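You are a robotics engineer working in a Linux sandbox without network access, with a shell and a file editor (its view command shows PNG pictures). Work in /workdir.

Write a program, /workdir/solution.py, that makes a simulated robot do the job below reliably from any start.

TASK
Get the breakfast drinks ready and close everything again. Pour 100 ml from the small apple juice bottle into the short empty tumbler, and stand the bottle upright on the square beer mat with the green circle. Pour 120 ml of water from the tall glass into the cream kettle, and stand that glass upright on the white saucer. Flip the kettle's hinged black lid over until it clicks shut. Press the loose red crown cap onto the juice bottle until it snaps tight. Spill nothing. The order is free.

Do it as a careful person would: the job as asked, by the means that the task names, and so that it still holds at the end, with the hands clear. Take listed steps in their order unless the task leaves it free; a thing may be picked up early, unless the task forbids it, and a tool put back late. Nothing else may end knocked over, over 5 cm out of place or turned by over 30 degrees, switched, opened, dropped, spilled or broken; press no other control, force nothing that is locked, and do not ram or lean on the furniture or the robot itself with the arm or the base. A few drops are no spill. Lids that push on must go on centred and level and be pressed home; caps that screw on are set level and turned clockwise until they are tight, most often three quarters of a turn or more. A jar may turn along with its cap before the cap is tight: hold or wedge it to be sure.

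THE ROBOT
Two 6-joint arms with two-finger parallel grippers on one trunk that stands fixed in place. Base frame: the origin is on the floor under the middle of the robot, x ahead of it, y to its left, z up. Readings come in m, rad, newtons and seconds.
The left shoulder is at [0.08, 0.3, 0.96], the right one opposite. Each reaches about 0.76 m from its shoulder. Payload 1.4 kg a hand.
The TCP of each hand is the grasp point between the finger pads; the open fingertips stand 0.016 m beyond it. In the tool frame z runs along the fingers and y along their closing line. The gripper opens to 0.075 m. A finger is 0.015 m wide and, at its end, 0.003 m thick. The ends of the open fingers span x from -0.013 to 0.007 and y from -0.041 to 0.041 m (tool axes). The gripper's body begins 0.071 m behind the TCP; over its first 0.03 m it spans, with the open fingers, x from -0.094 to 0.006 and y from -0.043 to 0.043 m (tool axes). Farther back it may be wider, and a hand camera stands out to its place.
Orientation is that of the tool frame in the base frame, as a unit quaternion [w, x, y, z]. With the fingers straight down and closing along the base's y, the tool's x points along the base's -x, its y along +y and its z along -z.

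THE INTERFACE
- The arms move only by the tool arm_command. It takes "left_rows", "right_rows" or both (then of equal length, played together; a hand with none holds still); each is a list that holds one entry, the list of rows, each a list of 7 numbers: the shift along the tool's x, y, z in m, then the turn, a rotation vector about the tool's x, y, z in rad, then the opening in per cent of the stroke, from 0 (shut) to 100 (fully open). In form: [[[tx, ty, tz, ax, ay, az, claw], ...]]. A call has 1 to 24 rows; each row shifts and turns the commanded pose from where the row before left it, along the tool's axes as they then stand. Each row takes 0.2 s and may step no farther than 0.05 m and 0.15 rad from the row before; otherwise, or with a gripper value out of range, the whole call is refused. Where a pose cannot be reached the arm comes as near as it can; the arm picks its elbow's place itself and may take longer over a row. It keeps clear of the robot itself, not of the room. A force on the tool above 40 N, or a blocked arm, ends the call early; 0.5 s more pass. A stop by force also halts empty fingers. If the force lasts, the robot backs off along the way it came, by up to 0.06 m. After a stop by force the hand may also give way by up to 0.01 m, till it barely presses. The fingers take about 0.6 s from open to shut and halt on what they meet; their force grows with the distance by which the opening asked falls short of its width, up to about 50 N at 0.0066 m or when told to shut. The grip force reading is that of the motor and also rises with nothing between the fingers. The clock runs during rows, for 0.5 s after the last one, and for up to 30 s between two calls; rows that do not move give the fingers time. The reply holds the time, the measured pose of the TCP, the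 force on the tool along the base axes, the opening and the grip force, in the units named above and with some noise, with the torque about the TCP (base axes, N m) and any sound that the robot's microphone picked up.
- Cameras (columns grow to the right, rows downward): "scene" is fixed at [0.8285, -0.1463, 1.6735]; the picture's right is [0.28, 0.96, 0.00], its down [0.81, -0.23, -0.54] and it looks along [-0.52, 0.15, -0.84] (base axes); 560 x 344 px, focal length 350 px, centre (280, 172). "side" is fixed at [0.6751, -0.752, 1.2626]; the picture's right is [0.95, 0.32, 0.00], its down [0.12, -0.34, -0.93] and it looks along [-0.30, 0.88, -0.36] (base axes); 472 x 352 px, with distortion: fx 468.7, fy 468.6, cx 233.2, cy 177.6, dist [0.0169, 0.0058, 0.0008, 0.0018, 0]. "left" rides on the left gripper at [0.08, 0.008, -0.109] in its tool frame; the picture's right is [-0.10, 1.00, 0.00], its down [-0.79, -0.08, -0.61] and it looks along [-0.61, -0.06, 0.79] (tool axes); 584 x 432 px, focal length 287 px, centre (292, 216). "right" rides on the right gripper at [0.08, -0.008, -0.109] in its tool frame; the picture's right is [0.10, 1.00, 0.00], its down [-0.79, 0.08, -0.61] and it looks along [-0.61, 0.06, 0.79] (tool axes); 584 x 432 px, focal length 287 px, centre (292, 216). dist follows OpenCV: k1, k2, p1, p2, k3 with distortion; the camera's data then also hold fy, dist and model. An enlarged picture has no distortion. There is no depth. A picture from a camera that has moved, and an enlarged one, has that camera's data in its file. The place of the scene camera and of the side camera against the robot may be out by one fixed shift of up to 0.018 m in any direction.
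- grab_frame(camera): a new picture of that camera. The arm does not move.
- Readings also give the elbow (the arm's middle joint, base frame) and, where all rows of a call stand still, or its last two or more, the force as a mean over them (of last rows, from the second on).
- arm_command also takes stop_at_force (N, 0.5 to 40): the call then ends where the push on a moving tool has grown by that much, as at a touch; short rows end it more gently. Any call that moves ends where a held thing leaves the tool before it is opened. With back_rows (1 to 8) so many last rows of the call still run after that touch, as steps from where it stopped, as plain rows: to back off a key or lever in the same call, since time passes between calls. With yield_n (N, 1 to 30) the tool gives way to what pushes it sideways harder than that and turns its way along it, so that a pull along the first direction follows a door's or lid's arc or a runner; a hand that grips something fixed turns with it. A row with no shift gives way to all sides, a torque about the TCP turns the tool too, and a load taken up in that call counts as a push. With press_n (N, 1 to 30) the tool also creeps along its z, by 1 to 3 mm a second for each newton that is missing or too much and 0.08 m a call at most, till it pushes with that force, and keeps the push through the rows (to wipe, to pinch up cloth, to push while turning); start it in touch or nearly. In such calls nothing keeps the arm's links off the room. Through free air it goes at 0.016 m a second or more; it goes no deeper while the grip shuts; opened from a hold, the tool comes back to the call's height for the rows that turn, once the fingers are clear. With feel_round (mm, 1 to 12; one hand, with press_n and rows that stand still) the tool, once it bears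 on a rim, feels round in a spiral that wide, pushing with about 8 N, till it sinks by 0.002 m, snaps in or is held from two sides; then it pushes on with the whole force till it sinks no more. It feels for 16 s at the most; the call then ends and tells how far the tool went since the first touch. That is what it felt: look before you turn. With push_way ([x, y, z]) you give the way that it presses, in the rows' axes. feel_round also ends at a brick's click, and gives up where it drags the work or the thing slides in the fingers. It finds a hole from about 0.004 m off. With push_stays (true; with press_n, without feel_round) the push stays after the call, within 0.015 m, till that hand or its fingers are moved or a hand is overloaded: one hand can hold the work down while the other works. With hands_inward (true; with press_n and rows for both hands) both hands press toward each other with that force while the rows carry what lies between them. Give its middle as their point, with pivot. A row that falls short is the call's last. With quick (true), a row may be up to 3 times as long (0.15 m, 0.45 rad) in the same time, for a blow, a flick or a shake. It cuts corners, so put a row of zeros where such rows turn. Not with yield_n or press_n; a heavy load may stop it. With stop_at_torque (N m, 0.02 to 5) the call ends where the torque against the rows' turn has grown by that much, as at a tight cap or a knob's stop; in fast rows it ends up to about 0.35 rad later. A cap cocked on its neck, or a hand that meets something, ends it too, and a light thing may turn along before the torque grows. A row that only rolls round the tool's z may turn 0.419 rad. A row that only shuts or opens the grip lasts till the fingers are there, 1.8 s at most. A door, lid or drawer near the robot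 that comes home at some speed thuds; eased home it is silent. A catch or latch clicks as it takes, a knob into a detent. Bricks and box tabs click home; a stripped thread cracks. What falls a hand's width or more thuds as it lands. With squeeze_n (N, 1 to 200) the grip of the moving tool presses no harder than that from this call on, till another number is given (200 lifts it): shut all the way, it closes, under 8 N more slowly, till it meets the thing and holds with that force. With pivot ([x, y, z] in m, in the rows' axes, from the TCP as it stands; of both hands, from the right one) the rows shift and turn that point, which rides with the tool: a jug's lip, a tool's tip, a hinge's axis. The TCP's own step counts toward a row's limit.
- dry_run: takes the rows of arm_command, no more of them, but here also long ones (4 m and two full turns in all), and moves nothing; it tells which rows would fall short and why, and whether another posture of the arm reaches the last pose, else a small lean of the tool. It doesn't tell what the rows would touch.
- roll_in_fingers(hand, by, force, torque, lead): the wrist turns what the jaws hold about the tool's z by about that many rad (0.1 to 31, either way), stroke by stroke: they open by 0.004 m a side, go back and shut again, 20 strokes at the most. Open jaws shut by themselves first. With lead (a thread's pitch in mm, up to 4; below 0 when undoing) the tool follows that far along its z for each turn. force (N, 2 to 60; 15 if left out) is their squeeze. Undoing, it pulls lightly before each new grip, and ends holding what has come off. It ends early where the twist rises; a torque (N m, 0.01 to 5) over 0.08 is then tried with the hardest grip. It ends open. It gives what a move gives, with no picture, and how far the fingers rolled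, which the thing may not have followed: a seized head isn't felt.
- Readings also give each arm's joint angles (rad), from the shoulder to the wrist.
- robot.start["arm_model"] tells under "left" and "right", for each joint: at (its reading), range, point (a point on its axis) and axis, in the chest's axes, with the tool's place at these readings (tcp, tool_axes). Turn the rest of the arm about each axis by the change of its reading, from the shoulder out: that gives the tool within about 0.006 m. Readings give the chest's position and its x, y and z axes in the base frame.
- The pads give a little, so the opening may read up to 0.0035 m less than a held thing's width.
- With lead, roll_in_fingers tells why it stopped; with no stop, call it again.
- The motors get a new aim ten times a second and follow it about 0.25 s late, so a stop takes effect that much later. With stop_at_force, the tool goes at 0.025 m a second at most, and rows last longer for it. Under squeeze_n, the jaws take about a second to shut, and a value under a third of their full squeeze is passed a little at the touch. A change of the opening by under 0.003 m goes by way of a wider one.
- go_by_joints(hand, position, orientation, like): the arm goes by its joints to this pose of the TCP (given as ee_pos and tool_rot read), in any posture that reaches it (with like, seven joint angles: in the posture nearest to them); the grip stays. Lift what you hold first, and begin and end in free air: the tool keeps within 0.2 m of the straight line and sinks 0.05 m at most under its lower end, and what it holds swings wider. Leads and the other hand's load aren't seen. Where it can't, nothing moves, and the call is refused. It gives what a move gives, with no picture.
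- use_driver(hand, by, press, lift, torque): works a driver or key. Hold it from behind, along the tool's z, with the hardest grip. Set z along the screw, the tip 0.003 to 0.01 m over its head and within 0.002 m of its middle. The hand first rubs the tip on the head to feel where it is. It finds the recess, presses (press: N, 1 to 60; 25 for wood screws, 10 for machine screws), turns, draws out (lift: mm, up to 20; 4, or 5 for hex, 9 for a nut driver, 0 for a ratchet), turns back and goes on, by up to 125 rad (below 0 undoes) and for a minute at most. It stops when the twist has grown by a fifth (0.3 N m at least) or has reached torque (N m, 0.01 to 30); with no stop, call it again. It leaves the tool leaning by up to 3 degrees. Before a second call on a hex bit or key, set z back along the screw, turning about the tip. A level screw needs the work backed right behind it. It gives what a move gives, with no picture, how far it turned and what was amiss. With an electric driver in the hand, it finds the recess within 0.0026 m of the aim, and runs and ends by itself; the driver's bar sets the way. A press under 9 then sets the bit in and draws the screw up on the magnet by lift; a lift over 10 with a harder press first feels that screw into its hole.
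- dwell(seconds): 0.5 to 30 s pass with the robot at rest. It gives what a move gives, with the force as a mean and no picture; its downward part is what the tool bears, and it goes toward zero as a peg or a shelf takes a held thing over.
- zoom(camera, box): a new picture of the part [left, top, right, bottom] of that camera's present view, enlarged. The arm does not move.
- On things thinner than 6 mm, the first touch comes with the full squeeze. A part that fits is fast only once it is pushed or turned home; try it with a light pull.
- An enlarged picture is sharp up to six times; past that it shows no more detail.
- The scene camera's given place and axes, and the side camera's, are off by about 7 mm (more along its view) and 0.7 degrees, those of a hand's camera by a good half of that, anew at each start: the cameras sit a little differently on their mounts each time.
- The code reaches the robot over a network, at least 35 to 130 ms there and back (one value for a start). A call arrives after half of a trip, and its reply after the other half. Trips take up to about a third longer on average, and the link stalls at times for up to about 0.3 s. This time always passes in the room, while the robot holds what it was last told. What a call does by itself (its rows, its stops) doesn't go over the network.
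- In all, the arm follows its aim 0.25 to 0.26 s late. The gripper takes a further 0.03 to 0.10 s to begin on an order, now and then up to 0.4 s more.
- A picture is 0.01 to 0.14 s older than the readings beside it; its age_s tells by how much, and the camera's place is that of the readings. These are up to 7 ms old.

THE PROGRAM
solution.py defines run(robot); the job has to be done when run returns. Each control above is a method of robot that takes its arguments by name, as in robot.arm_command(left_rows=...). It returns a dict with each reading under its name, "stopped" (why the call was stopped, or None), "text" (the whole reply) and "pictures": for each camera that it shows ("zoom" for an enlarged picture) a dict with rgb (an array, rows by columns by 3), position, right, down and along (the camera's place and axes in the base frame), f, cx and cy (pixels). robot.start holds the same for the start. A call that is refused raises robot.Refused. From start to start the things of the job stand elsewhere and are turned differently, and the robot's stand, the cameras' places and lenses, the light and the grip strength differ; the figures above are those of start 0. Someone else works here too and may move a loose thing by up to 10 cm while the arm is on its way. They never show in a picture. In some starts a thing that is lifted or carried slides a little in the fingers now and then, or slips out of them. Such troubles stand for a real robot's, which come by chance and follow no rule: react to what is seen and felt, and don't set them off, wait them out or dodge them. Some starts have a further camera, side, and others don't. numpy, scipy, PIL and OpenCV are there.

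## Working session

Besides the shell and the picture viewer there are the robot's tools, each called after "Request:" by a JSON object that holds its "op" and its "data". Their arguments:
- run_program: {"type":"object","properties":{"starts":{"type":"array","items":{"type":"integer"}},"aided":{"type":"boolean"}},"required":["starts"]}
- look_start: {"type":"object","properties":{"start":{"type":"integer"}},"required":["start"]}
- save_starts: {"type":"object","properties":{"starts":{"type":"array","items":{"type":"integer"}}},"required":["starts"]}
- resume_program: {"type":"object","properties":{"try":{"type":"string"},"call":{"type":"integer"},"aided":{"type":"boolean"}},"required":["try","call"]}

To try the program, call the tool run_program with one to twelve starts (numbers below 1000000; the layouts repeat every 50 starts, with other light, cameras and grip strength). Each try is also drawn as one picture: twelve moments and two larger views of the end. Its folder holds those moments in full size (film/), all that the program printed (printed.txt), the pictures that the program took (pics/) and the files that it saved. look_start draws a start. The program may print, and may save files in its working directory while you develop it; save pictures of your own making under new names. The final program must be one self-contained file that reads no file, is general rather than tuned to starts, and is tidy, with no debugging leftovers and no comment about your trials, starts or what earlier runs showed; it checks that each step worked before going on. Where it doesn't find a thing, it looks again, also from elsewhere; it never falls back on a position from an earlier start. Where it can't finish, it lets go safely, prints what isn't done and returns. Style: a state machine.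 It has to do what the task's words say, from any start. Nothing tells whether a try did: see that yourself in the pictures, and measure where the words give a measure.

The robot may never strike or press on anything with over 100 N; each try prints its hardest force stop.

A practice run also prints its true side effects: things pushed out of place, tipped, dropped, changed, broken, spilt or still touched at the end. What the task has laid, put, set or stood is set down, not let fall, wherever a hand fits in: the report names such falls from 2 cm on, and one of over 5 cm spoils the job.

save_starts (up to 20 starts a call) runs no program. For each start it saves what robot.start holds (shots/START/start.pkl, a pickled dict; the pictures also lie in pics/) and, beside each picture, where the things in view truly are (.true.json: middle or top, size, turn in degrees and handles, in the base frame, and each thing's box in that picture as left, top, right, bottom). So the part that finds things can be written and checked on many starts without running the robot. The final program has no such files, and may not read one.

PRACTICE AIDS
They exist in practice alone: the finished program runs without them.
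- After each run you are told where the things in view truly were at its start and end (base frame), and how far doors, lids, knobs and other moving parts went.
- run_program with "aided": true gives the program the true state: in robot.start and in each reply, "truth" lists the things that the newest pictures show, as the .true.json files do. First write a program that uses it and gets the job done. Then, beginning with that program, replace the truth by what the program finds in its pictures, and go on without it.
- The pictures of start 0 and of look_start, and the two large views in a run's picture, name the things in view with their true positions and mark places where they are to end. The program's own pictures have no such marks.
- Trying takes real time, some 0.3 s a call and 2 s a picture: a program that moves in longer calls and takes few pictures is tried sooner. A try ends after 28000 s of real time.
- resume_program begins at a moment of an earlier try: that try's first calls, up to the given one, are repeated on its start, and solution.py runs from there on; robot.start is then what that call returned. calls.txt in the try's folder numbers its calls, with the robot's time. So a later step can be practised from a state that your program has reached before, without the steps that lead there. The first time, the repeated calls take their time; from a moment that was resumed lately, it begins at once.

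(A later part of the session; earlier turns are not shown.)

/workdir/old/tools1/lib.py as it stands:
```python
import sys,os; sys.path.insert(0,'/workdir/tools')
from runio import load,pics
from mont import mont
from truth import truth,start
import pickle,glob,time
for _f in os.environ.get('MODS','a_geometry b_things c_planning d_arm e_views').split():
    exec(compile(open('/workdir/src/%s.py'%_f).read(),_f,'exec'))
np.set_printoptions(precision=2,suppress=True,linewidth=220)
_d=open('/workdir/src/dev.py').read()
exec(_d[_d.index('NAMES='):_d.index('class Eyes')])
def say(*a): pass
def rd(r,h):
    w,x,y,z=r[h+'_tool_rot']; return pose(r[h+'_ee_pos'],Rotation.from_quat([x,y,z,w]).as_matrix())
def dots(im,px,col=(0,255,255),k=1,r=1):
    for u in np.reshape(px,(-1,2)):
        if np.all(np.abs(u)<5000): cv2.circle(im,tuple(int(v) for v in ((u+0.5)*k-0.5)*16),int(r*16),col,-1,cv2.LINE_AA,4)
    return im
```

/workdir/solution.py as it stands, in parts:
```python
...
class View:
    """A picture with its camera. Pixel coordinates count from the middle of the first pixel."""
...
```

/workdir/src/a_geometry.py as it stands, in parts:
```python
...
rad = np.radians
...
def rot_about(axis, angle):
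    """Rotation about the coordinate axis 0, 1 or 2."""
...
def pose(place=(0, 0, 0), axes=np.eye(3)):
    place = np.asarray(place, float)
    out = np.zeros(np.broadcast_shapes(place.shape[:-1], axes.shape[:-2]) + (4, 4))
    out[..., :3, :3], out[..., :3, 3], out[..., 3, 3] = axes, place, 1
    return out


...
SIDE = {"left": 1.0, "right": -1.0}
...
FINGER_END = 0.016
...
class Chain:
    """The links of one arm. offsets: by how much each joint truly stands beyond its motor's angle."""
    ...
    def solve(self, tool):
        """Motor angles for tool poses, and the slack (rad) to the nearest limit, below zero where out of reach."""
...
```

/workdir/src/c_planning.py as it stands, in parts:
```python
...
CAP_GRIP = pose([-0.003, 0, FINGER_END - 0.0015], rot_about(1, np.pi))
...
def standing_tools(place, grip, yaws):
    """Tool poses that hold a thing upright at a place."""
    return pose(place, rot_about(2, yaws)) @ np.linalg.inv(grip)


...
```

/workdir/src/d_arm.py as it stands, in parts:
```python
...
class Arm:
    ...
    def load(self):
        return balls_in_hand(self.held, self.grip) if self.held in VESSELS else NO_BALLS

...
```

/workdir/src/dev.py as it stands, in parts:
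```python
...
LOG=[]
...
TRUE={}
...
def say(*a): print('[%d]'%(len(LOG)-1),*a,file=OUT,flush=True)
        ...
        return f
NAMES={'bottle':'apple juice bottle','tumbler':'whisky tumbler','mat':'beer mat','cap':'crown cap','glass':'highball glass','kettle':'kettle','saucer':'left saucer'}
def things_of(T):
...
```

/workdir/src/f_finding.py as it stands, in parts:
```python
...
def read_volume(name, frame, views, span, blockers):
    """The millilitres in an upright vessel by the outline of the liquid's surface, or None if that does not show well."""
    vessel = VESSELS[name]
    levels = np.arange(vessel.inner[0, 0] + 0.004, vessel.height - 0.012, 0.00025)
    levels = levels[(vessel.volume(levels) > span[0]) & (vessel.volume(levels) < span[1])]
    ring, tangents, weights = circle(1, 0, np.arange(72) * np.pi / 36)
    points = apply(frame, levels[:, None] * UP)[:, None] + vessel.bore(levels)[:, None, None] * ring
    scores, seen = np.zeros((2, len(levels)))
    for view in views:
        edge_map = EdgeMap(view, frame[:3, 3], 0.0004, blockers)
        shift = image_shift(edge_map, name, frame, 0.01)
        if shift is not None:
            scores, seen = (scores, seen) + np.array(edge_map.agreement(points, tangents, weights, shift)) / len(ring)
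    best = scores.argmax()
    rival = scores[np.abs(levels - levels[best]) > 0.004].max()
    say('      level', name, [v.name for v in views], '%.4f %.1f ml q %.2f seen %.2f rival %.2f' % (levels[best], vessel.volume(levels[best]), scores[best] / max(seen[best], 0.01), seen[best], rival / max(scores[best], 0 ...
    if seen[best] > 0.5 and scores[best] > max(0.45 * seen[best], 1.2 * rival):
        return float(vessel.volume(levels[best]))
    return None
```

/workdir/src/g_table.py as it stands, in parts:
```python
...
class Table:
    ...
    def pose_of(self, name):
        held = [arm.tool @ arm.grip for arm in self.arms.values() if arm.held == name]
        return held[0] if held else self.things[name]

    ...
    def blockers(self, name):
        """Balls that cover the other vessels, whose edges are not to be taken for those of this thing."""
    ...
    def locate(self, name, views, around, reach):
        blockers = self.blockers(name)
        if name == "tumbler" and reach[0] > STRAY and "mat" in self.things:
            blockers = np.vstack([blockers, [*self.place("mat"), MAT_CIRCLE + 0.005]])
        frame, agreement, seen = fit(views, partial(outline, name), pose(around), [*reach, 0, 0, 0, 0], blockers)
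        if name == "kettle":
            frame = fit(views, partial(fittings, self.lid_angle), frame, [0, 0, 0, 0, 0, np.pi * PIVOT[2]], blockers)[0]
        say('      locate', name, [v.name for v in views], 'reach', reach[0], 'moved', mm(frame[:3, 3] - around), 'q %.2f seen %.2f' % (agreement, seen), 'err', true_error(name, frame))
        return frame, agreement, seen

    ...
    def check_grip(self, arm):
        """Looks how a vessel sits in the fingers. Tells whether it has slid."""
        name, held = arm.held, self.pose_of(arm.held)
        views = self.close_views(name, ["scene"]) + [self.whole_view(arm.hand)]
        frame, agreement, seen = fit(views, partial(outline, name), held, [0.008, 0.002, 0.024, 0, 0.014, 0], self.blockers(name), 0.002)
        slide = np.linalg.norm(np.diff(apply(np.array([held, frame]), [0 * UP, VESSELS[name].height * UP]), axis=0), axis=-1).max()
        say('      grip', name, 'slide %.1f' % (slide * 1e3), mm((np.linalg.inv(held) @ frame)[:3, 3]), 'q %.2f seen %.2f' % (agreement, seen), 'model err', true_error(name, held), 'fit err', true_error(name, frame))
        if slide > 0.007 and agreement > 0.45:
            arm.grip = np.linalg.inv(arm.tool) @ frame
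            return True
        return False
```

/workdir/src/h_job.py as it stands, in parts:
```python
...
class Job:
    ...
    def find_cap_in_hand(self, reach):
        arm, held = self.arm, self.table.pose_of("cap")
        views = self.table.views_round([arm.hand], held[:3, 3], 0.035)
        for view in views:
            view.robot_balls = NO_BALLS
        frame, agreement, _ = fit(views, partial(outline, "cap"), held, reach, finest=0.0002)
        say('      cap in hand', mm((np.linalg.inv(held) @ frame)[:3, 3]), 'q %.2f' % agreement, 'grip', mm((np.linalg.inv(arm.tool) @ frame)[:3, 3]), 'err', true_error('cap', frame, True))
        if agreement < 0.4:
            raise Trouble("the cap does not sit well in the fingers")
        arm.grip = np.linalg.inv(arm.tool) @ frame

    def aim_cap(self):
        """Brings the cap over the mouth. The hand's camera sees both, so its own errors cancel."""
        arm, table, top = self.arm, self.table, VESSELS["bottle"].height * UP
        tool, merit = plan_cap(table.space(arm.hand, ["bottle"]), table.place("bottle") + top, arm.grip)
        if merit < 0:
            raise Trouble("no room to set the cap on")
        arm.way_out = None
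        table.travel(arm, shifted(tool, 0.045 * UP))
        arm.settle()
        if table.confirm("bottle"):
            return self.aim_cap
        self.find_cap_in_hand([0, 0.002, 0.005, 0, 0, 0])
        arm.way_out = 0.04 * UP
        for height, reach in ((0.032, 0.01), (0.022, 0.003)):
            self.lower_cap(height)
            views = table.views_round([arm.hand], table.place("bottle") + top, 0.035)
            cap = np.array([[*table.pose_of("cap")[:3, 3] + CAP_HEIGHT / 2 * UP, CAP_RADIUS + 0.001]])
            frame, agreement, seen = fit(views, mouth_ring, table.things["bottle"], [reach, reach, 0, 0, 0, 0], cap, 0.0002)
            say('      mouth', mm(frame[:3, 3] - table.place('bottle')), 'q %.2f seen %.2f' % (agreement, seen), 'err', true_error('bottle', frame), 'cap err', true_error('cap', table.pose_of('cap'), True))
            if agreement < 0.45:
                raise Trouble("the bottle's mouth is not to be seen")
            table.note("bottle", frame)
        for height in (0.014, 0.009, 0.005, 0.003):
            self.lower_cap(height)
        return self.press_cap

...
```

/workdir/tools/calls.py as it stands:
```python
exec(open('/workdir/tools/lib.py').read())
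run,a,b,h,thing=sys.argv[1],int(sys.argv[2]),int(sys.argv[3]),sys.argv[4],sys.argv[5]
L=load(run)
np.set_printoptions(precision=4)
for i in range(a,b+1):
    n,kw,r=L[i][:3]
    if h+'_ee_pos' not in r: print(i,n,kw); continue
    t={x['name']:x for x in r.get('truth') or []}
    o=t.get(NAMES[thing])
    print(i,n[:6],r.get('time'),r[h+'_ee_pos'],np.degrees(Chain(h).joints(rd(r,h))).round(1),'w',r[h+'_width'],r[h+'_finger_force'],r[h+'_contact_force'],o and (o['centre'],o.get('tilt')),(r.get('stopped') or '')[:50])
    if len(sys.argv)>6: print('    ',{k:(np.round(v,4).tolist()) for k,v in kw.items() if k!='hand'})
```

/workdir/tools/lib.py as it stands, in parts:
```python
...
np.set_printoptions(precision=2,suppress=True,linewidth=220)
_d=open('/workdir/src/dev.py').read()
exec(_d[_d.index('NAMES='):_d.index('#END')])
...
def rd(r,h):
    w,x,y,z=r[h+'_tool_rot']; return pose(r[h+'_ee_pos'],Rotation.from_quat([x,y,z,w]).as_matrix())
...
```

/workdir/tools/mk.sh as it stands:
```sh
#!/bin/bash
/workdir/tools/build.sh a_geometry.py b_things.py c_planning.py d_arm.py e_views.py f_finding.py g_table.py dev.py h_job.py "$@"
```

View /workdir/view/m.png

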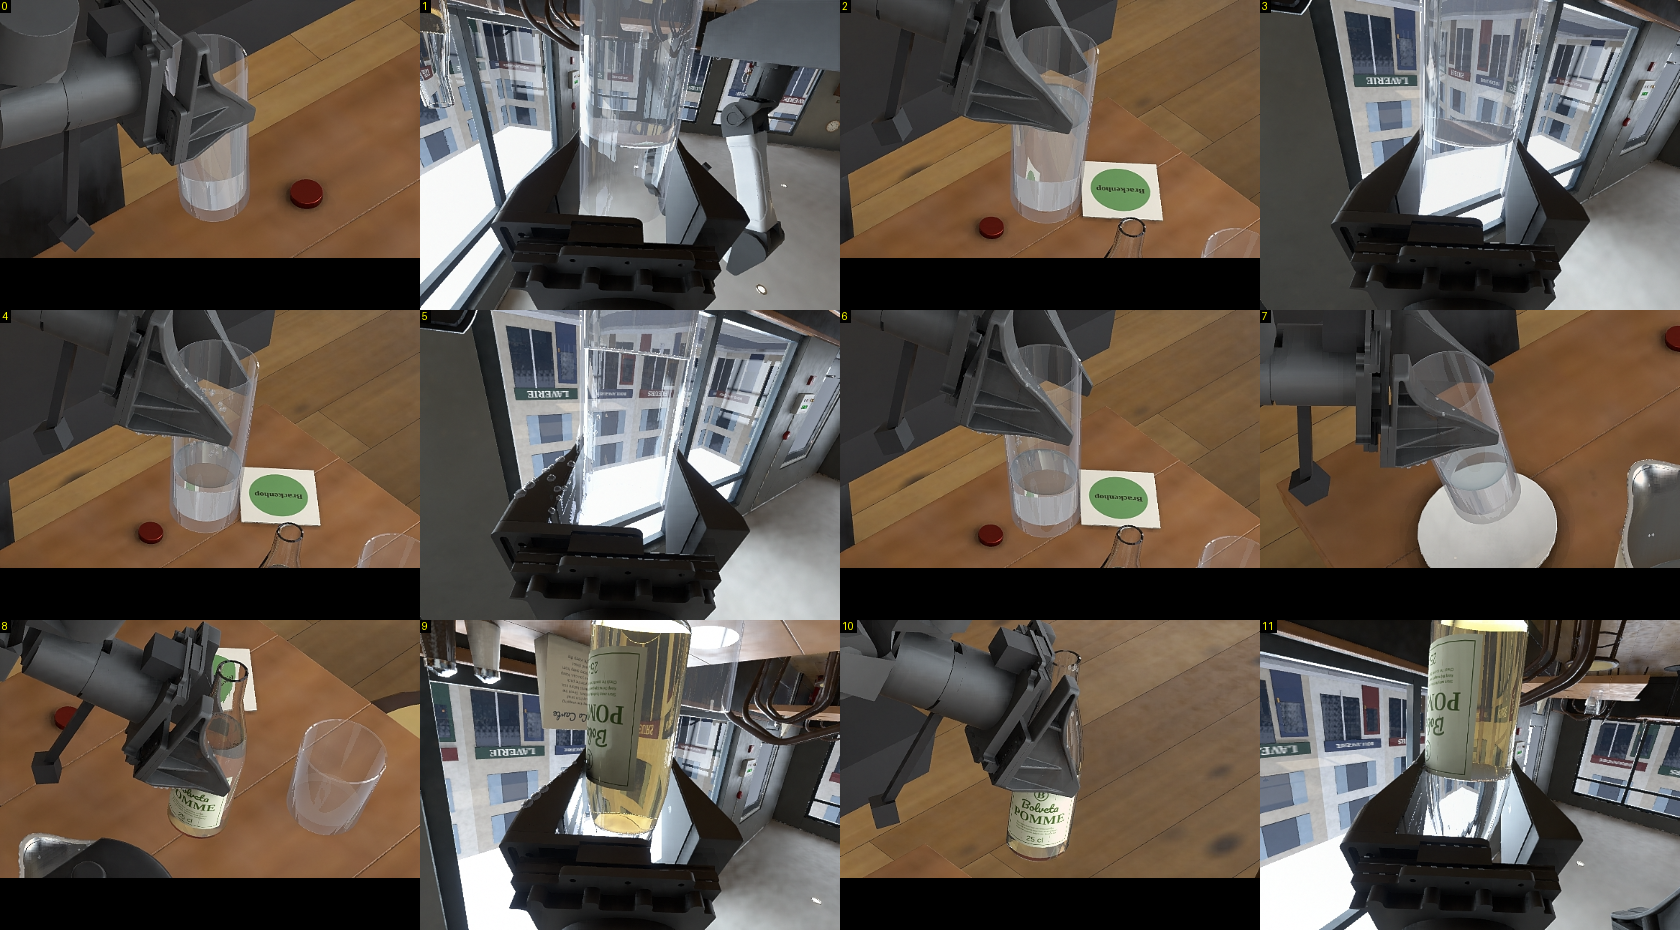

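```bash
cd /workdir; cat > /tmp/a.py <<'E'
exec(open('/workdir/tools/lib.py').read())
for run in sorted(glob.glob('runs/00[5-9]*')+glob.glob('runs/01[0-16]*')):
    try: L=load(run)
    except Exception as e: continue
    for h in SIDE:
      for thing in('glass','bottle'):
        rows=[]
        for i,(n,kw,r) in enumerate(L):
            if h+'_width' not in r or not r.get('truth'): continue
            t={x['name']:x for x in r['truth']}.get(NAMES[thing])
            if t and 0.045<r[h+'_width']<0.062 and r[h+'_finger_force']>20:
                T=rd(r,h); p=(np.linalg.inv(T)@[*t['centre'],1])[:3]
                if np.linalg.norm(p)<0.09: rows.append((i,r[h+'_width']*1e3,r[h+'_finger_force'],*(p*1e3),t.get('tilt')))
        if rows:
            R=np.array(rows,float); print(run[5:],h,thing,'n',len(R),'w %.1f..%.1f last %.1f'%(R[:,1].max(),R[:,1].min(),R[-1,1]),'F %.0f/%.0f'%(R[0,2],R[-1,2]),'first',R[0,3:].round(0),'last',R[-1,3:].round(0))
E
python3 /tmp/a.py
```

```text
007_start10 left glass n 44 w 58.6..58.4 last 58.4 F 54/54 first [21. -8. -0.  3.] last [23. -7. -1.  5.]
007_start10 right bottle n 46 w 52.2..51.5 last 51.5 F 53/50 first [-11.  -4. -11.   3.] last [ -1.  -7. -10.   6.]
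007_start7 left bottle n 46 w 55.4..54.8 last 54.8 F 55/54 first [-11.  -1.  -8.   0.] last [-10.  -3.  -3.   2.]
007_start7 right glass n 44 w 60.3..59.5 last 59.8 F 54/52 first [35. -0. -0.  1.] last [31.  0.  1.  4.]
007_start8 left bottle n 45 w 53.4..53.1 last 53.1 F 56/56 first [-16.   3.  -6.   5.] last [-16.  -0.  -5.   3.]
007_start8 right glass n 43 w 58.7..58.6 last 58.6 F 56/56 first [35. -1.  1.  0.] last [33.  3.  3.  1.]
008_start0 right glass n 36 w 57.8..57.8 last 57.8 F 51/50 first [34. -1. -1.  2.] last [34. -4.  0.  2.]
008_start1 left glass n 12 w 57.8..57.3 last 57.3 F 50/50 first [35.  2.  1.  0.] last [25. 18.  1. 51.]
008_start10 left glass n 34 w 58.1..56.7 last 56.7 F 53/47 first [21. -8. -2.  3.] last [ 23. -10.  -9.   6.]
008_start2 right glass n 25 w 59.0..58.7 last 58.7 F 56/55 first [32. -2.  1.  1.] last [32.  1.  1.  1.]
008_start7 right glass n 25 w 60.2..59.8 last 59.8 F 55/54 first [33. -0. -0.  1.] last [33. -3.  0.  2.]
008_start8 right glass n 35 w 58.6..58.6 last 58.6 F 56/55 first [17.  0. -0.  0.] last [17.  1.  0.  0.]
009_start1 left glass n 3 w 57.6..57.5 last 57.6 F 50/49 first [26. 20.  1. 53.] last [25. 17.  1. 51.]
010_start1 left glass n 89 w 57.5..54.8 last 54.8 F 50/47 first [10.  3.  1.  3.] last [ 34.   4. -22.  17.]
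010_start10 right bottle n 95 w 52.3..50.9 last 50.9 F 53/48 first [ -7.  -4. -10.   2.] last [11. -6. -6.  5.]
010_start8 left bottle n 90 w 53.2..52.7 last 52.8 F 56/55 first [-11.   5.  -5.   5.] last [-22.  -4.  -6.  52.]
016_start1 left glass n 26 w 59.0..58.6 last 58.6 F 50/49 first [51.  3.  9.  0.] last [55.  9.  0.  1.]
016_start1 right bottle n 3 w 54.8..54.8 last 54.8 F 50/50 first [ 16. -22.  -0.   0.] last [ 20. -19.  -0.   0.]
016_start10 right glass n 47 w 58.9..56.8 last 58.7 F 54/54 first [ 42. -12.   5.   0.] last [40. -9.  9.  1.]
016_start10 right bottle n 34 w 52.3..51.5 last 51.6 F 54/50 first [-5. -3. -2.  0.] last [ 1. -6. -4.  1.]
016_start8 left bottle n 28 w 54.4..54.2 last 54.3 F 56/55 first [9. 9. 9. 0.] last [2. 2. 9. 0.]
016_start8 right glass n 18 w 59.3..59.3 last 59.3 F 56/56 first [33. -2.  7.  1.] last [30. -4.  5.  1.]
```

```bash
cd /workdir; python3 tools/calls.py 016_start10 273 310 left cap | grep -v -e zoom -e grab;  python3 tools/calls.py 016_start8 143 157 left cap | grep -v -e zoom -e grab; python3 tools/calls.py 016_start10 278 288 left cap v | grep rows | cut -c1-300
```

```text
274 arm_co 364.1 [0.3436, 0.2706, 0.9663] [  2.6   5.2 102.3  74.4   0.4 -82.3] w 0.0285 54.2 [0.6, 0.4, 1.7] ([0.347, 0.278, 0.956], 0) 
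275 arm_co 364.9 [0.3435, 0.2718, 0.9613] [  2.9   5.4 103.2  73.5   0.4 -82.3] w 0.0285 54.2 [-0.6, -0.2, 2.4] ([0.347, 0.278, 0.951], 1) 
276 arm_co 365.6 [0.3435, 0.2708, 0.9571] [  2.7   5.6 103.9  72.7   0.4 -82.8] w 0.0285 54.2 [-0.1, 0.9, 0.6] ([0.346, 0.278, 0.947], 1) 
277 arm_co 366.4 [0.3435, 0.2708, 0.957] [  2.7   5.8 103.8  72.8   0.4 -82.8] w 0.0285 53.7 [0.3, 0.1, 1.3] ([0.346, 0.278, 0.947], 1) 
278 arm_co 368.4 [0.3444, 0.2704, 0.9526] [  2.7   5.6 105.   71.3   0.2 -82.8] w 0.0285 53.6 [1.8, 1.2, 7.5] ([0.347, 0.277, 0.943], 0) 
279 arm_co 369.2 [0.3445, 0.2703, 0.9525] [  2.7   5.7 104.9  71.3   0.2 -82.7] w 0.0285 53.6 [-0.2, -0.3, 7.1] ([0.348, 0.277, 0.943], 0) 
280 arm_co 369.9 [0.3449, 0.2701, 0.9524] [  2.6   5.7 104.9  71.2   0.2 -82.8] w 0.0285 53.9 [2.6, 1.2, 9.0] ([0.348, 0.277, 0.943], 0) 
281 arm_co 371.3 [0.344, 0.2707, 0.9522] [  2.7   5.6 105.   71.3   0.3 -82.6] w 0.0285 54.2 [-1.7, 0.0, 8.8] ([0.347, 0.277, 0.942], 0) 
282 arm_co 372.7 [0.3439, 0.2712, 0.9523] [  2.9   5.6 105.1  71.4   0.3 -82.7] w 0.0285 54.1 [0.1, 0.9, 10.7] ([0.347, 0.277, 0.942], 0) 
283 arm_co 374.1 [0.3439, 0.271, 0.9522] [  2.8   5.6 105.1  71.3   0.3 -82.7] w 0.0285 53.6 [-0.2, 0.3, 13.4] ([0.347, 0.277, 0.942], 0) 
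284 arm_co 375.5 [0.3434, 0.2711, 0.9519] [  2.8   5.6 105.2  71.3   0.3 -82.8] w 0.0285 53.9 [-0.7, 0.3, 16.3] ([0.347, 0.277, 0.942], 0) 
285 arm_co 376.8 [0.343, 0.2711, 0.9516] [  2.8   5.3 105.5  71.1   0.3 -82.7] w 0.0285 53.7 [-0.2, 0.9, 17.7] ([0.346, 0.277, 0.942], 0) 
286 arm_co 378.2 [0.3431, 0.2716, 0.9515] [  2.9   5.3 105.5  71.1   0.3 -82.8] w 0.0285 54.1 [-1.0, -0.2, 20.8] ([0.347, 0.277, 0.942], 0) 
287 arm_co 379.6 [0.3429, 0.2709, 0.9513] [  2.7   5.5 105.4  71.2   0.3 -82.6] w 0.0285 54.4 [-1.2, 0.7, 19.9] ([0.346, 0.277, 0.942], 0) 
288 arm_co 383.8 [0.3433, 0.2699, 0.9526] [  2.7   5.4 105.2  71.3   0.  -82.6] w 0.0285 54.2 [-0.7, 1.0, 4.1] ([0.346, 0.277, 0.942], 0) 
289 arm_co 386.0 [0.3424, 0.2703, 0.9864] [  2.8   5.3  97.7  79.5  -0.  -82.7] w 0.0285 54.3 [-2.2, -0.5, -1.8] ([0.345, 0.277, 0.976], 1) 
290 arm_co 386.8 [0.3435, 0.2705, 0.9997] [  2.9   4.1  95.9  81.7  -0.  -87.6] w 0.0285 54.2 [0.5, -0.8, -1.7] ([0.346, 0.277, 0.989], 0) 
294 arm_co 389.0 [0.3435, 0.2704, 0.9877] [  2.9   3.9  98.9  78.8  -0.  -87.4] w 0.0284 54.3 [0.8, -0.8, 2.4] ([0.346, 0.277, 0.977], 1) 
296 arm_co 390.7 [0.3433, 0.2694, 0.9758] [  2.7   4.2 101.3  76.4   0.  -87.5] w 0.0284 54.0 [0.2, 1.0, 1.8] ([0.346, 0.277, 0.965], 1) 
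298 arm_co 392.2 [0.3444, 0.2691, 0.9669] [  2.7   4.7 102.7  74.7  -0.1 -87.6] w 0.0284 53.8 [0.1, 1.4, 1.8] ([0.347, 0.277, 0.956], 1) 
299 arm_co 393.0 [0.3445, 0.2696, 0.9626] [  2.8   4.9 103.5  73.9  -0.1 -87.5] w 0.0284 54.4 [0.2, -0.3, 1.2] ([0.347, 0.277, 0.952], 1) 
300 arm_co 393.8 [0.3441, 0.269, 0.9574] [  2.6   5.2 104.4  72.9   0.  -87.6] w 0.0284 54.1 [0.7, 1.2, 1.1] ([0.347, 0.277, 0.947], 1) 
301 arm_co 394.6 [0.3443, 0.2698, 0.9573] [  2.8   5.3 104.3  73.   -0.  -87.5] w 0.0284 54.1 [-2.2, 0.3, -0.1] ([0.347, 0.277, 0.946], 1) 
302 arm_co 396.6 [0.3453, 0.2697, 0.9528] [  2.8   5.7 104.9  72.1  -0.1 -87.5] w 0.0284 53.8 [4.1, 0.5, 7.3] ([0.348, 0.277, 0.942], 1) 
303 arm_co 397.3 [0.3453, 0.2696, 0.9526] [  2.7   5.4 105.2  71.7   0.  -87.6] w 0.0284 54.1 [-1.3, 0.3, 6.7] ([0.348, 0.277, 0.942], 1) 
304 arm_co 398.1 [0.3453, 0.2698, 0.9525] [  2.8   5.4 105.3  71.7   0.  -87.6] w 0.0284 54.4 [2.0, 0.1, 8.1] ([0.348, 0.277, 0.942], 1) 
305 arm_co 399.5 [0.3452, 0.27, 0.9524] [  2.8   5.3 105.4  71.6   0.1 -87.6] w 0.0284 54.1 [-0.9, 0.4, 10.0] ([0.348, 0.277, 0.942], 1) 
306 arm_co 400.9 [0.3462, 0.2708, 0.9479] [  2.8   5.9 105.8  70.9   0.4 -87.7] w 0.0285 54.0 [1.4, -0.2, 9.6] ([0.349, 0.277, 0.938], 1) 
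307 arm_co 403.1 [0.3466, 0.2698, 0.9486] [  2.8   5.7 105.9  70.6  -0.1 -87.5] w 0.0285 54.1 [-0.3, 0.1, 2.8] ([0.35, 0.277, 0.938], 1) 
308 arm_co 404.6 [0.3464, 0.2698, 0.9484] [  2.8   5.7 105.9  70.7  -0.1 -87.5] w 0.0502 0.0 [0.7, 0.5, 1.7] ([0.348, 0.278, 0.938], 0) 
309 go_by_ 405.4 [0.346, 0.2694, 0.947] [  2.8   5.9 106.   70.6  -0.1 -87.6] w 0.0502 0.1 [2.1, 0.9, 1.5] ([0.348, 0.278, 0.938], 0) 
310 arm_co 407.0 [0.3459, 0.2696, 0.985] [  2.8   5.4  97.9  79.3  -0.  -87.6] w 0.0502 0.1 [-0.3, -0.5, -1.5] ([0.348, 0.278, 0.938], 0) 
143 arm_co 205.4 [0.4186, 0.2695, 0.96] [-11.4  16.2  90.4  68.1  -0.6  76.9] w 0.0287 56.0 [4.5, -0.9, 2.1] ([0.421, 0.265, 0.946], 1) 
144 arm_co 206.2 [0.4181, 0.2693, 0.9584] [-11.5  16.2  90.9  67.7  -0.6  76.8] w 0.0287 56.3 [1.6, -0.4, 0.8] ([0.421, 0.265, 0.944], 1) 
145 arm_co 208.2 [0.4183, 0.268, 0.9561] [-11.7  15.9  91.8  66.7  -0.6  76.8] w 0.0287 56.2 [4.2, -0.6, 7.3] ([0.421, 0.265, 0.942], 1) 
146 arm_co 209.0 [0.4183, 0.2682, 0.9559] [-11.7  15.5  92.4  66.1  -0.4  76.8] w 0.0287 55.6 [3.9, -1.2, 9.9] ([0.421, 0.265, 0.942], 1) 
147 arm_co 209.8 [0.4183, 0.2692, 0.9554] [-11.5  15.6  92.4  66.1  -0.5  76.8] w 0.0287 56.4 [-3.6, 1.3, 6.0] ([0.421, 0.265, 0.942], 2) 
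148 arm_co 211.1 [0.4182, 0.2682, 0.9548] [-11.7  15.4  92.7  65.8  -0.5  76.8] w 0.0287 55.7 [1.0, -0.4, 11.1] ([0.421, 0.265, 0.942], 2) 
149 arm_co 212.5 [0.4181, 0.2682, 0.9544] [-11.6  15.5  92.7  65.9  -0.7  76.9] w 0.0287 56.0 [0.6, 0.5, 10.5] ([0.421, 0.265, 0.942], 1) 
150 arm_co 213.9 [0.4179, 0.2681, 0.9538] [-11.6  15.5  92.8  65.7  -0.7  76.9] w 0.0287 55.8 [-2.7, 0.2, 11.0] ([0.421, 0.265, 0.942], 1) 
151 arm_co 215.3 [0.4182, 0.2674, 0.953] [-11.7  15.6  92.9  65.6  -0.7  76.8] w 0.0288 55.7 [0.5, 0.3, 15.7] ([0.421, 0.265, 0.942], 3) 
152 arm_co 216.7 [0.4183, 0.2677, 0.9523] [-11.7  15.6  93.   65.4  -0.7  76.9] w 0.0287 56.4 [0.8, 1.0, 16.8] ([0.421, 0.265, 0.941], 5) 
153 arm_co 218.1 [0.4185, 0.2675, 0.9513] [-11.7  15.9  92.8  65.5  -0.7  76.9] w 0.0287 55.8 [-0.7, 0.5, 18.1] ([0.421, 0.265, 0.941], 6) 
154 arm_co 219.5 [0.4183, 0.2661, 0.9479] [-11.9  16.3  93.   65.3  -0.8  76.8] w 0.0287 55.9 [0.6, -0.1, 19.7] ([0.421, 0.264, 0.938], 3) 
155 arm_co 223.7 [0.4179, 0.2693, 0.9516] [-11.9  15.8  93.   65.6   0.4  76.8] w 0.0287 55.8 [2.5, -0.6, 4.7] ([0.42, 0.266, 0.938], 1) 
156 arm_co 225.2 [0.4162, 0.269, 0.947] [-11.8  16.3  93.3  65.6  -0.   76.8] w 0.0497 0.0 [-1.3, -0.3, 0.5] ([0.421, 0.263, 0.938], 0) 
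157 go_by_ 226.0 [0.4159, 0.2685, 0.9462] [-12.1  16.3  93.6  65.3   0.2  76.6] w 0.0497 0.1 [1.2, -0.7, 0.8] ([0.421, 0.263, 0.938], 0) 
     {'left_rows': [[[0.0002, 0.0014, 0.0029, -0.0052, 0.0006, 0.0, 0.0], [0.0, -0.0, 0.0011, -0.0, -0.0, -0.0, 0.0], [0.0, -0.0001, 0.0016, 0.0, -0.0, 0.0, 0.0], [0.0, -0.0001, 0.0016, 0.0, -0.0, 0.0, 0.0], [0.0, -0.0001, 0.0016, 0.0, -0.0, 0.0, 0.0], [0.0, -0.0, 0.0011, 0.0, -0.0, 0.0, 0.0], [0.0,
     {'left_rows': [[[-0.0006, 0.0008, 0.002, -0.0069, -0.0035, -0.0, 0.0]]]}
     {'left_rows': [[[-0.0006, 0.0008, 0.0019, -0.0069, -0.0035, 0.0, 0.0]]]}
     {'left_rows': [[[-0.0002, 0.0003, 0.0006, -0.0023, -0.0012, 0.0, 0.0], [-0.0004, 0.0006, 0.0013, -0.0046, -0.0023, 0.0, 0.0], [-0.0004, 0.0006, 0.0013, -0.0046, -0.0023, 0.0001, 0.0], [-0.0002, 0.0003, 0.0006, -0.0023, -0.0012, 0.0, 0.0]]]}
     {'left_rows': [[[-0.0002, 0.0003, 0.0006, -0.0023, -0.0012, 0.0, 0.0], [-0.0004, 0.0006, 0.0013, -0.0046, -0.0023, 0.0001, 0.0], [-0.0004, 0.0006, 0.0013, -0.0046, -0.0023, 0.0001, 0.0], [-0.0002, 0.0003, 0.0006, -0.0023, -0.0012, 0.0, 0.0]]]}
     {'left_rows': [[[-0.0002, 0.0003, 0.0006, -0.0023, -0.0012, 0.0001, 0.0], [-0.0004, 0.0006, 0.0013, -0.0046, -0.0023, 0.0001, 0.0], [-0.0004, 0.0006, 0.0013, -0.0046, -0.0023, 0.0001, 0.0], [-0.0002, 0.0003, 0.0006, -0.0023, -0.0012, 0.0001, 0.0]]]}
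     {'left_rows': [[[-0.0002, 0.0003, 0.0006, -0.0023, -0.0012, 0.0001, 0.0], [-0.0004, 0.0006, 0.0013, -0.0046, -0.0023, 0.0001, 0.0], [-0.0004, 0.0006, 0.0013, -0.0046, -0.0023, 0.0002, 0.0], [-0.0002, 0.0003, 0.0006, -0.0023, -0.0012, 0.0001, 0.0]]]}
     {'left_rows': [[[-0.0002, 0.0003, 0.0006, -0.0023, -0.0012, 0.0001, 0.0], [-0.0003, 0.0006, 0.0013, -0.0046, -0.0023, 0.0002, 0.0], [-0.0003, 0.0006, 0.0013, -0.0046, -0.0023, 0.0002, 0.0], [-0.0002, 0.0003, 0.0006, -0.0023, -0.0012, 0.0001, 0.0]]]}
     {'left_rows': [[[-0.0002, 0.0003, 0.0006, -0.0023, -0.0012, 0.0001, 0.0], [-0.0003, 0.0006, 0.0013, -0.0046, -0.0023, 0.0002, 0.0], [-0.0003, 0.0006, 0.0013, -0.0046, -0.0023, 0.0002, 0.0], [-0.0002, 0.0003, 0.0006, -0.0023, -0.0012, 0.0001, 0.0]]]}
     {'left_rows': [[[-0.0002, 0.0003, 0.0006, -0.0023, -0.0012, 0.0001, 0.0], [-0.0003, 0.0006, 0.0013, -0.0046, -0.0023, 0.0003, 0.0], [-0.0003, 0.0006, 0.0013, -0.0046, -0.0023, 0.0003, 0.0], [-0.0002, 0.0003, 0.0006, -0.0023, -0.0012, 0.0001, 0.0]]]}
     {'left_rows': [[[0.0002, -0.0003, -0.0006, 0.0023, 0.0012, -0.0001, 0.0], [0.0003, -0.0006, -0.0013, 0.0046, 0.0023, -0.0003, 0.0], [0.0005, -0.0008, -0.0019, 0.0068, 0.0035, -0.0004, 0.0], [0.0005, -0.0008, -0.0019, 0.0068, 0.0035, -0.0004, 0.0], [0.0005, -0.0008, -0.0019, 0.0068, 0.0035, -0.0
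```

```bash
cd /workdir; python3 - <<'E'
import re
s=open('src/dev.py').read()
if 'def dump' not in s:
    s=s.replace("NAMES={'bottle'","""_init=View.__init__
def _tag(s,name,picture): _init(s,name,picture); s.index=len(LOG)-1
View.__init__=_tag
def dump(kind,**kw):
    kw['views']=[{k:v for k,v in vars(v).items() if k!='rgb'} for v in kw.get('views',[])]
    with open('dump.pkl','ab') as f: pickle.dump(dict(kw,kind=kind,call=len(LOG)-1,truth=dict(TRUE)),f)
    return ''
NAMES={'bottle'""")
    open('src/dev.py','w').write(s)
s=open('src/g_table.py').read()
if 'dump(' not in s:
    s=s.replace("say('      grip', name,","say('      grip', name, dump('grip', name=name, views=views, held=held, tool=arm.tool, blockers=self.blockers(name)),")
    s=s.replace("say('      locate', name,","say('      locate', name, dump('locate', name=name, views=views, around=around, reach=reach, blockers=blockers, lid=self.lid_angle),")
    open('src/g_table.py','w').write(s)
s=open('src/f_finding.py').read()
if 'dump(' not in s:
    s=s.replace("say('      level', name,","say('      level', name, dump('level', name=name, views=views, frame=frame, span=span, blockers=blockers),")
    open('src/f_finding.py','w').write(s)
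s=open('src/h_job.py').read()
if 'dump(' not in s:
    s=s.replace("say('      cap in hand',","say('      cap in hand', dump('cap', views=views, held=held, reach=reach, tool=arm.tool, frame=frame),")
    s=s.replace("say('      mouth',","say('      mouth', dump('mouth', views=views, before=table.things['bottle'], frame=frame, cap=table.pose_of('cap'), tool=arm.tool),")
    open('src/h_job.py','w').write(s)
E
tools/mk.sh
cat > tools/replay.py <<'E'
# replays a logged run against solution.py (same calls), in /tmp/replay/<run>
import sys,os; sys.path.insert(0,'/workdir/tools')
from runio import load
import numpy as np
from PIL import Image
run=sys.argv[1]; L=load(run); d='/tmp/replay/'+run; os.makedirs(d,exist_ok=True); os.chdir(d)
for f in ('log.pkl','dump.pkl'):
    if os.path.exists(f): os.remove(f)
def full(rep):
    r=dict(rep); r['pictures']={c:{**{k:v for k,v in p.items() if k not in('state','truth')},'rgb':np.array(Image.open(p['file']).convert('RGB'))} for c,p in rep['pictures'].items()}; return r
class R:
    class Refused(Exception): pass
    def __init__(s): s.i=0; s.start=full(L[0][2])
    def __getattr__(s,name):
        def f(**kw):
            s.i+=1
            if L[s.i][0]!=name: print('DIVERGED at',s.i,name,L[s.i][0]); sys.exit()
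            return full(L[s.i][2])
        return f
G={}; exec(compile(open('/workdir/solution.py').read(),'solution.py','exec'),G); G['run'](R())
E
cat >> tools/lib.py <<'E'
def dumps(run,kind):
    f='/workdir/runs/%s/dump.pkl'%run
    if not os.path.exists(f): return
    from PIL import Image
    L=load(run); fh=open(f,'rb')
    while True:
        try: e=pickle.load(fh)
        except Exception: break
        if e['kind']!=kind: continue
        V=[]
        for d in e['views']:
            v=View.__new__(View); vars(v).update(d); P=L[v.index][2]['pictures']; p=P.get('zoom') or P[v.name]
            v.rgb=np.array(Image.open(p['file']).convert('RGB')); V.append(v)
        e['views']=V; e['run']=run; TRUE.clear(); TRUE.update(e['truth']); yield e
E
export OMP_NUM_THREADS=1; (time python3 tools/replay.py 016_start10) 2>&1 | tail -8 & (python3 tools/replay.py 016_start8; python3 tools/replay.py 016_start1) | tail -12; wait; for s in 1 8 10; do cp /tmp/replay/016_start$s/dump.pkl runs/016_start$s/; done; ls -la runs/016_start*/dump.pkl
```

```text
Trouble with the glass: the level is not to be seen
All done.
Poured 99 ml of 100 ml into the tumbler.
Poured 122 ml of 120 ml into the kettle.

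real	0m47.543s
user	0m41.480s
sys	0m3.177s
All done.
Poured 100 ml of 100 ml into the tumbler.
Poured 118 ml of 120 ml into the kettle.
Trouble with the bottle: the bottle slipped out of the fingers
Trouble with the bottle: stopped in row 2 (right hand): the held thing left the tool; the commanded pose is now the measured one
Trouble with the bottle: the glass is not to be found
Trouble with the bottle: the glass is not to be found
Not done: bottle, cap
Poured 0 ml of 100 ml into the tumbler.
Poured 116 ml of 120 ml into the kettle.
-rw-r--r-- 1 agent agent 625476 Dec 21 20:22 runs/016_start1/dump.pkl
-rw-r--r-- 1 agent agent 848770 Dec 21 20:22 runs/016_start10/dump.pkl
-rw-r--r-- 1 agent agent 717043 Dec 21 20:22 runs/016_start8/dump.pkl
```

```bash
cd /workdir; cat > /tmp/a.py <<'E'
exec(open('/workdir/tools/lib.py').read())
np.set_printoptions(precision=4)
L=load('016_start10')
for i in list(range(278,288))+[88,89,91,93,94,96]:
    r=L[i][2]; h='left' if i>200 else 'right'
    print(i,r[h+'_joint angles'],r[h+'_ee_pos'],r[h+'_tool_rot'],r['right_joint angles' if h=='left' else 'left_joint angles'],r['right_tool_rot' if h=='left' else 'left_tool_rot'])
print(L[60][2]['truth'][0].keys())
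# reach for the cap with a vertical / pitched tool
C=Chain('left')
for pitch in (0,10,20,-15):
  g=CAP_GRIP@np.eye(4); g=pose([-0.003,0,FINGER_END-0.0015],rot_about(1,np.pi+rad(pitch)))
  print('pitch',pitch)
  for x in (0.26,0.3,0.4,0.43,0.46,0.49,0.52):
    row=[]
    for hgt in (0,0.025,0.05):
        t=standing_tools([x,0.3,0.938+hgt],g,rad(np.arange(-180,180,5.))); j,s=C.solve(t); b=s.argmax(); row.append('%5.2f roll %4.0f'%(s[b],np.degrees(j[b,5])))
    print(x,row)
E
python3 /tmp/a.py
```

```text
278 [-0.047, 0.101, 0.0, 1.829, 1.248, 1.573, 1.443] [0.3444, 0.2704, 0.9526] [-0.012, -0.679, 0.734, 0.012] [-0.84, -0.463, 0.0, 1.92, 1.222, 1.501, -0.124] [0.219, 0.333, 0.914, -0.076]
279 [-0.047, 0.101, 0.0, 1.829, 1.248, 1.574, 1.443] [0.3445, 0.2703, 0.9525] [-0.012, -0.678, 0.735, 0.012] [-0.84, -0.463, 0.0, 1.92, 1.222, 1.501, -0.124] [0.219, 0.333, 0.914, -0.076]
280 [-0.045, 0.101, 0.0, 1.829, 1.244, 1.574, 1.443] [0.3449, 0.2701, 0.9524] [-0.011, -0.678, 0.735, 0.012] [-0.84, -0.463, 0.0, 1.92, 1.222, 1.501, -0.124] [0.219, 0.333, 0.914, -0.076]
281 [-0.047, 0.098, 0.0, 1.833, 1.244, 1.574, 1.443] [0.344, 0.2707, 0.9522] [-0.012, -0.678, 0.735, 0.013] [-0.84, -0.463, 0.0, 1.92, 1.222, 1.501, -0.124] [0.219, 0.333, 0.914, -0.076]
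282 [-0.049, 0.098, 0.0, 1.833, 1.246, 1.576, 1.443] [0.3439, 0.2712, 0.9523] [-0.012, -0.679, 0.734, 0.013] [-0.84, -0.463, 0.0, 1.92, 1.222, 1.501, -0.124] [0.219, 0.333, 0.914, -0.076]
283 [-0.049, 0.099, 0.0, 1.834, 1.244, 1.576, 1.443] [0.3439, 0.271, 0.9522] [-0.012, -0.679, 0.734, 0.013] [-0.84, -0.463, 0.0, 1.92, 1.222, 1.501, -0.124] [0.219, 0.333, 0.914, -0.076]
284 [-0.049, 0.096, 0.0, 1.838, 1.243, 1.576, 1.443] [0.3434, 0.2711, 0.9519] [-0.012, -0.679, 0.734, 0.014] [-0.84, -0.463, 0.0, 1.92, 1.222, 1.501, -0.124] [0.219, 0.333, 0.914, -0.076]
285 [-0.049, 0.094, 0.0, 1.84, 1.241, 1.576, 1.443] [0.343, 0.2711, 0.9516] [-0.011, -0.679, 0.734, 0.013] [-0.84, -0.463, 0.0, 1.918, 1.222, 1.501, -0.124] [0.219, 0.333, 0.914, -0.076]
286 [-0.051, 0.096, 0.0, 1.84, 1.243, 1.576, 1.445] [0.3431, 0.2716, 0.9515] [-0.011, -0.68, 0.733, 0.013] [-0.84, -0.463, 0.0, 1.918, 1.222, 1.501, -0.124] [0.219, 0.333, 0.914, -0.076]
287 [-0.049, 0.096, 0.0, 1.84, 1.243, 1.578, 1.442] [0.3429, 0.2709, 0.9513] [-0.012, -0.678, 0.735, 0.014] [-0.84, -0.463, 0.0, 1.918, 1.222, 1.501, -0.124] [0.219, 0.333, 0.914, -0.076]
88 [-0.014, -0.037, 0.0, 2.777, -0.859, 0.522, -0.216] [0.3671, -0.1647, 0.9302] [0.553, -0.364, 0.666, 0.344] [-0.843, -0.476, 0.0, 1.922, 1.225, 1.499, -0.122] [0.224, -0.335, 0.912, 0.078]
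89 [-0.014, -0.037, 0.0, 2.777, -0.859, 0.522, -0.216] [0.3671, -0.1648, 0.9302] [0.553, -0.364, 0.667, 0.343] [-0.843, -0.476, 0.0, 1.922, 1.225, 1.499, -0.122] [0.224, -0.335, 0.912, 0.078]
91 [-0.014, -0.037, 0.0, 2.779, -0.859, 0.522, -0.216] [0.367, -0.1649, 0.93] [0.553, -0.363, 0.667, 0.343] [0.503, 0.824, 0.0, 1.107, 0.958, 0.668, 1.07] [-0.226, -0.197, 0.873, -0.386]
93 [-0.014, -0.037, 0.0, 2.779, -0.859, 0.522, -0.216] [0.3668, -0.1649, 0.9298] [0.553, -0.363, 0.667, 0.344] [-0.848, -0.485, 0.0, 1.925, 1.225, 1.497, -0.131] [0.224, -0.333, 0.912, 0.078]
94 [-0.014, -0.037, 0.0, 2.779, -0.859, 0.522, -0.216] [0.3666, -0.1649, 0.9296] [0.553, -0.363, 0.667, 0.344] [0.094, -0.426, 0.0, 1.859, 1.255, 0.658, 1.567] [-0.182, -0.514, 0.714, -0.439]
96 [-0.014, -0.035, 0.0, 2.78, -0.86, 0.522, -0.216] [0.3665, -0.1649, 0.9294] [0.552, -0.363, 0.667, 0.343] [-0.836, -0.478, 0.0, 1.92, 1.227, 1.504, -0.122] [0.223, -0.333, 0.913, 0.08]
dict_keys(['name', 'centre', 'size', 'yaw', 'tilt', 'foot_top_z'])
pitch 0
0.26 [' 0.32 roll    0', ' 0.22 roll    0', ' 0.12 roll    0']
0.3 [' 0.33 roll   39', ' 0.23 roll   34', ' 0.13 roll   39']
0.4 [' 0.30 roll   98', ' 0.21 roll  103', ' 0.11 roll  108']
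0.43 [' 0.27 roll   99', ' 0.17 roll  104', ' 0.08 roll  109']
0.46 [' 0.22 roll  104', ' 0.13 roll  109', ' 0.03 roll  115']
0.49 [' 0.15 roll  105', ' 0.06 roll  110', '-0.04 roll  120']
0.52 [' 0.07 roll  110', '-0.04 roll  115', '-0.15 roll  126']
pitch 10
0.26 [' 0.45 roll    0', ' 0.35 roll    0', ' 0.25 roll    0']
0.3 [' 0.48 roll    0', ' 0.38 roll    0', ' 0.28 roll    0']
0.4 [' 0.46 roll    0', ' 0.36 roll    0', ' 0.26 roll    0']
0.43 [' 0.42 roll    0', ' 0.32 roll    0', ' 0.22 roll    0']
0.46 [' 0.37 roll    0', ' 0.27 roll    0', ' 0.15 roll    0']
0.49 [' 0.29 roll    0', ' 0.18 roll    0', ' 0.05 roll    0']
0.52 [' 0.17 roll    0', ' 0.02 roll    0', '-0.20 roll    0']
pitch 20
0.26 [' 0.54 roll   21', ' 0.47 roll    0', ' 0.38 roll    0']
0.3 [' 0.63 roll    0', ' 0.53 roll    0', ' 0.44 roll    0']
0.4 [' 0.68 roll    0', ' 0.58 roll    0', ' 0.48 roll    0']
0.43 [' 0.66 roll    0', ' 0.57 roll    0', ' 0.47 roll    0']
0.46 [' 0.63 roll    0', ' 0.54 roll    0', ' 0.43 roll    0']
0.49 [' 0.59 roll    0', ' 0.49 roll    0', ' 0.38 roll    0']
0.52 [' 0.53 roll    0', ' 0.42 roll    0', ' 0.31 roll    0']
pitch -15
0.26 [' 0.34 roll   95', ' 0.25 roll  100', ' 0.16 roll  106']
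0.3 [' 0.39 roll   94', ' 0.31 roll  100', ' 0.22 roll  105']
0.4 [' 0.39 roll   96', ' 0.30 roll   96', ' 0.24 roll  101']
0.43 [' 0.37 roll   97', ' 0.28 roll   97', ' 0.22 roll  102']
0.46 [' 0.34 roll   98', ' 0.26 roll  103', ' 0.19 roll  103']
0.49 [' 0.29 roll   99', ' 0.24 roll  104', ' 0.15 roll  110']
0.52 [' 0.23 roll  105', ' 0.16 roll  105', ' 0.10 roll  110']
```

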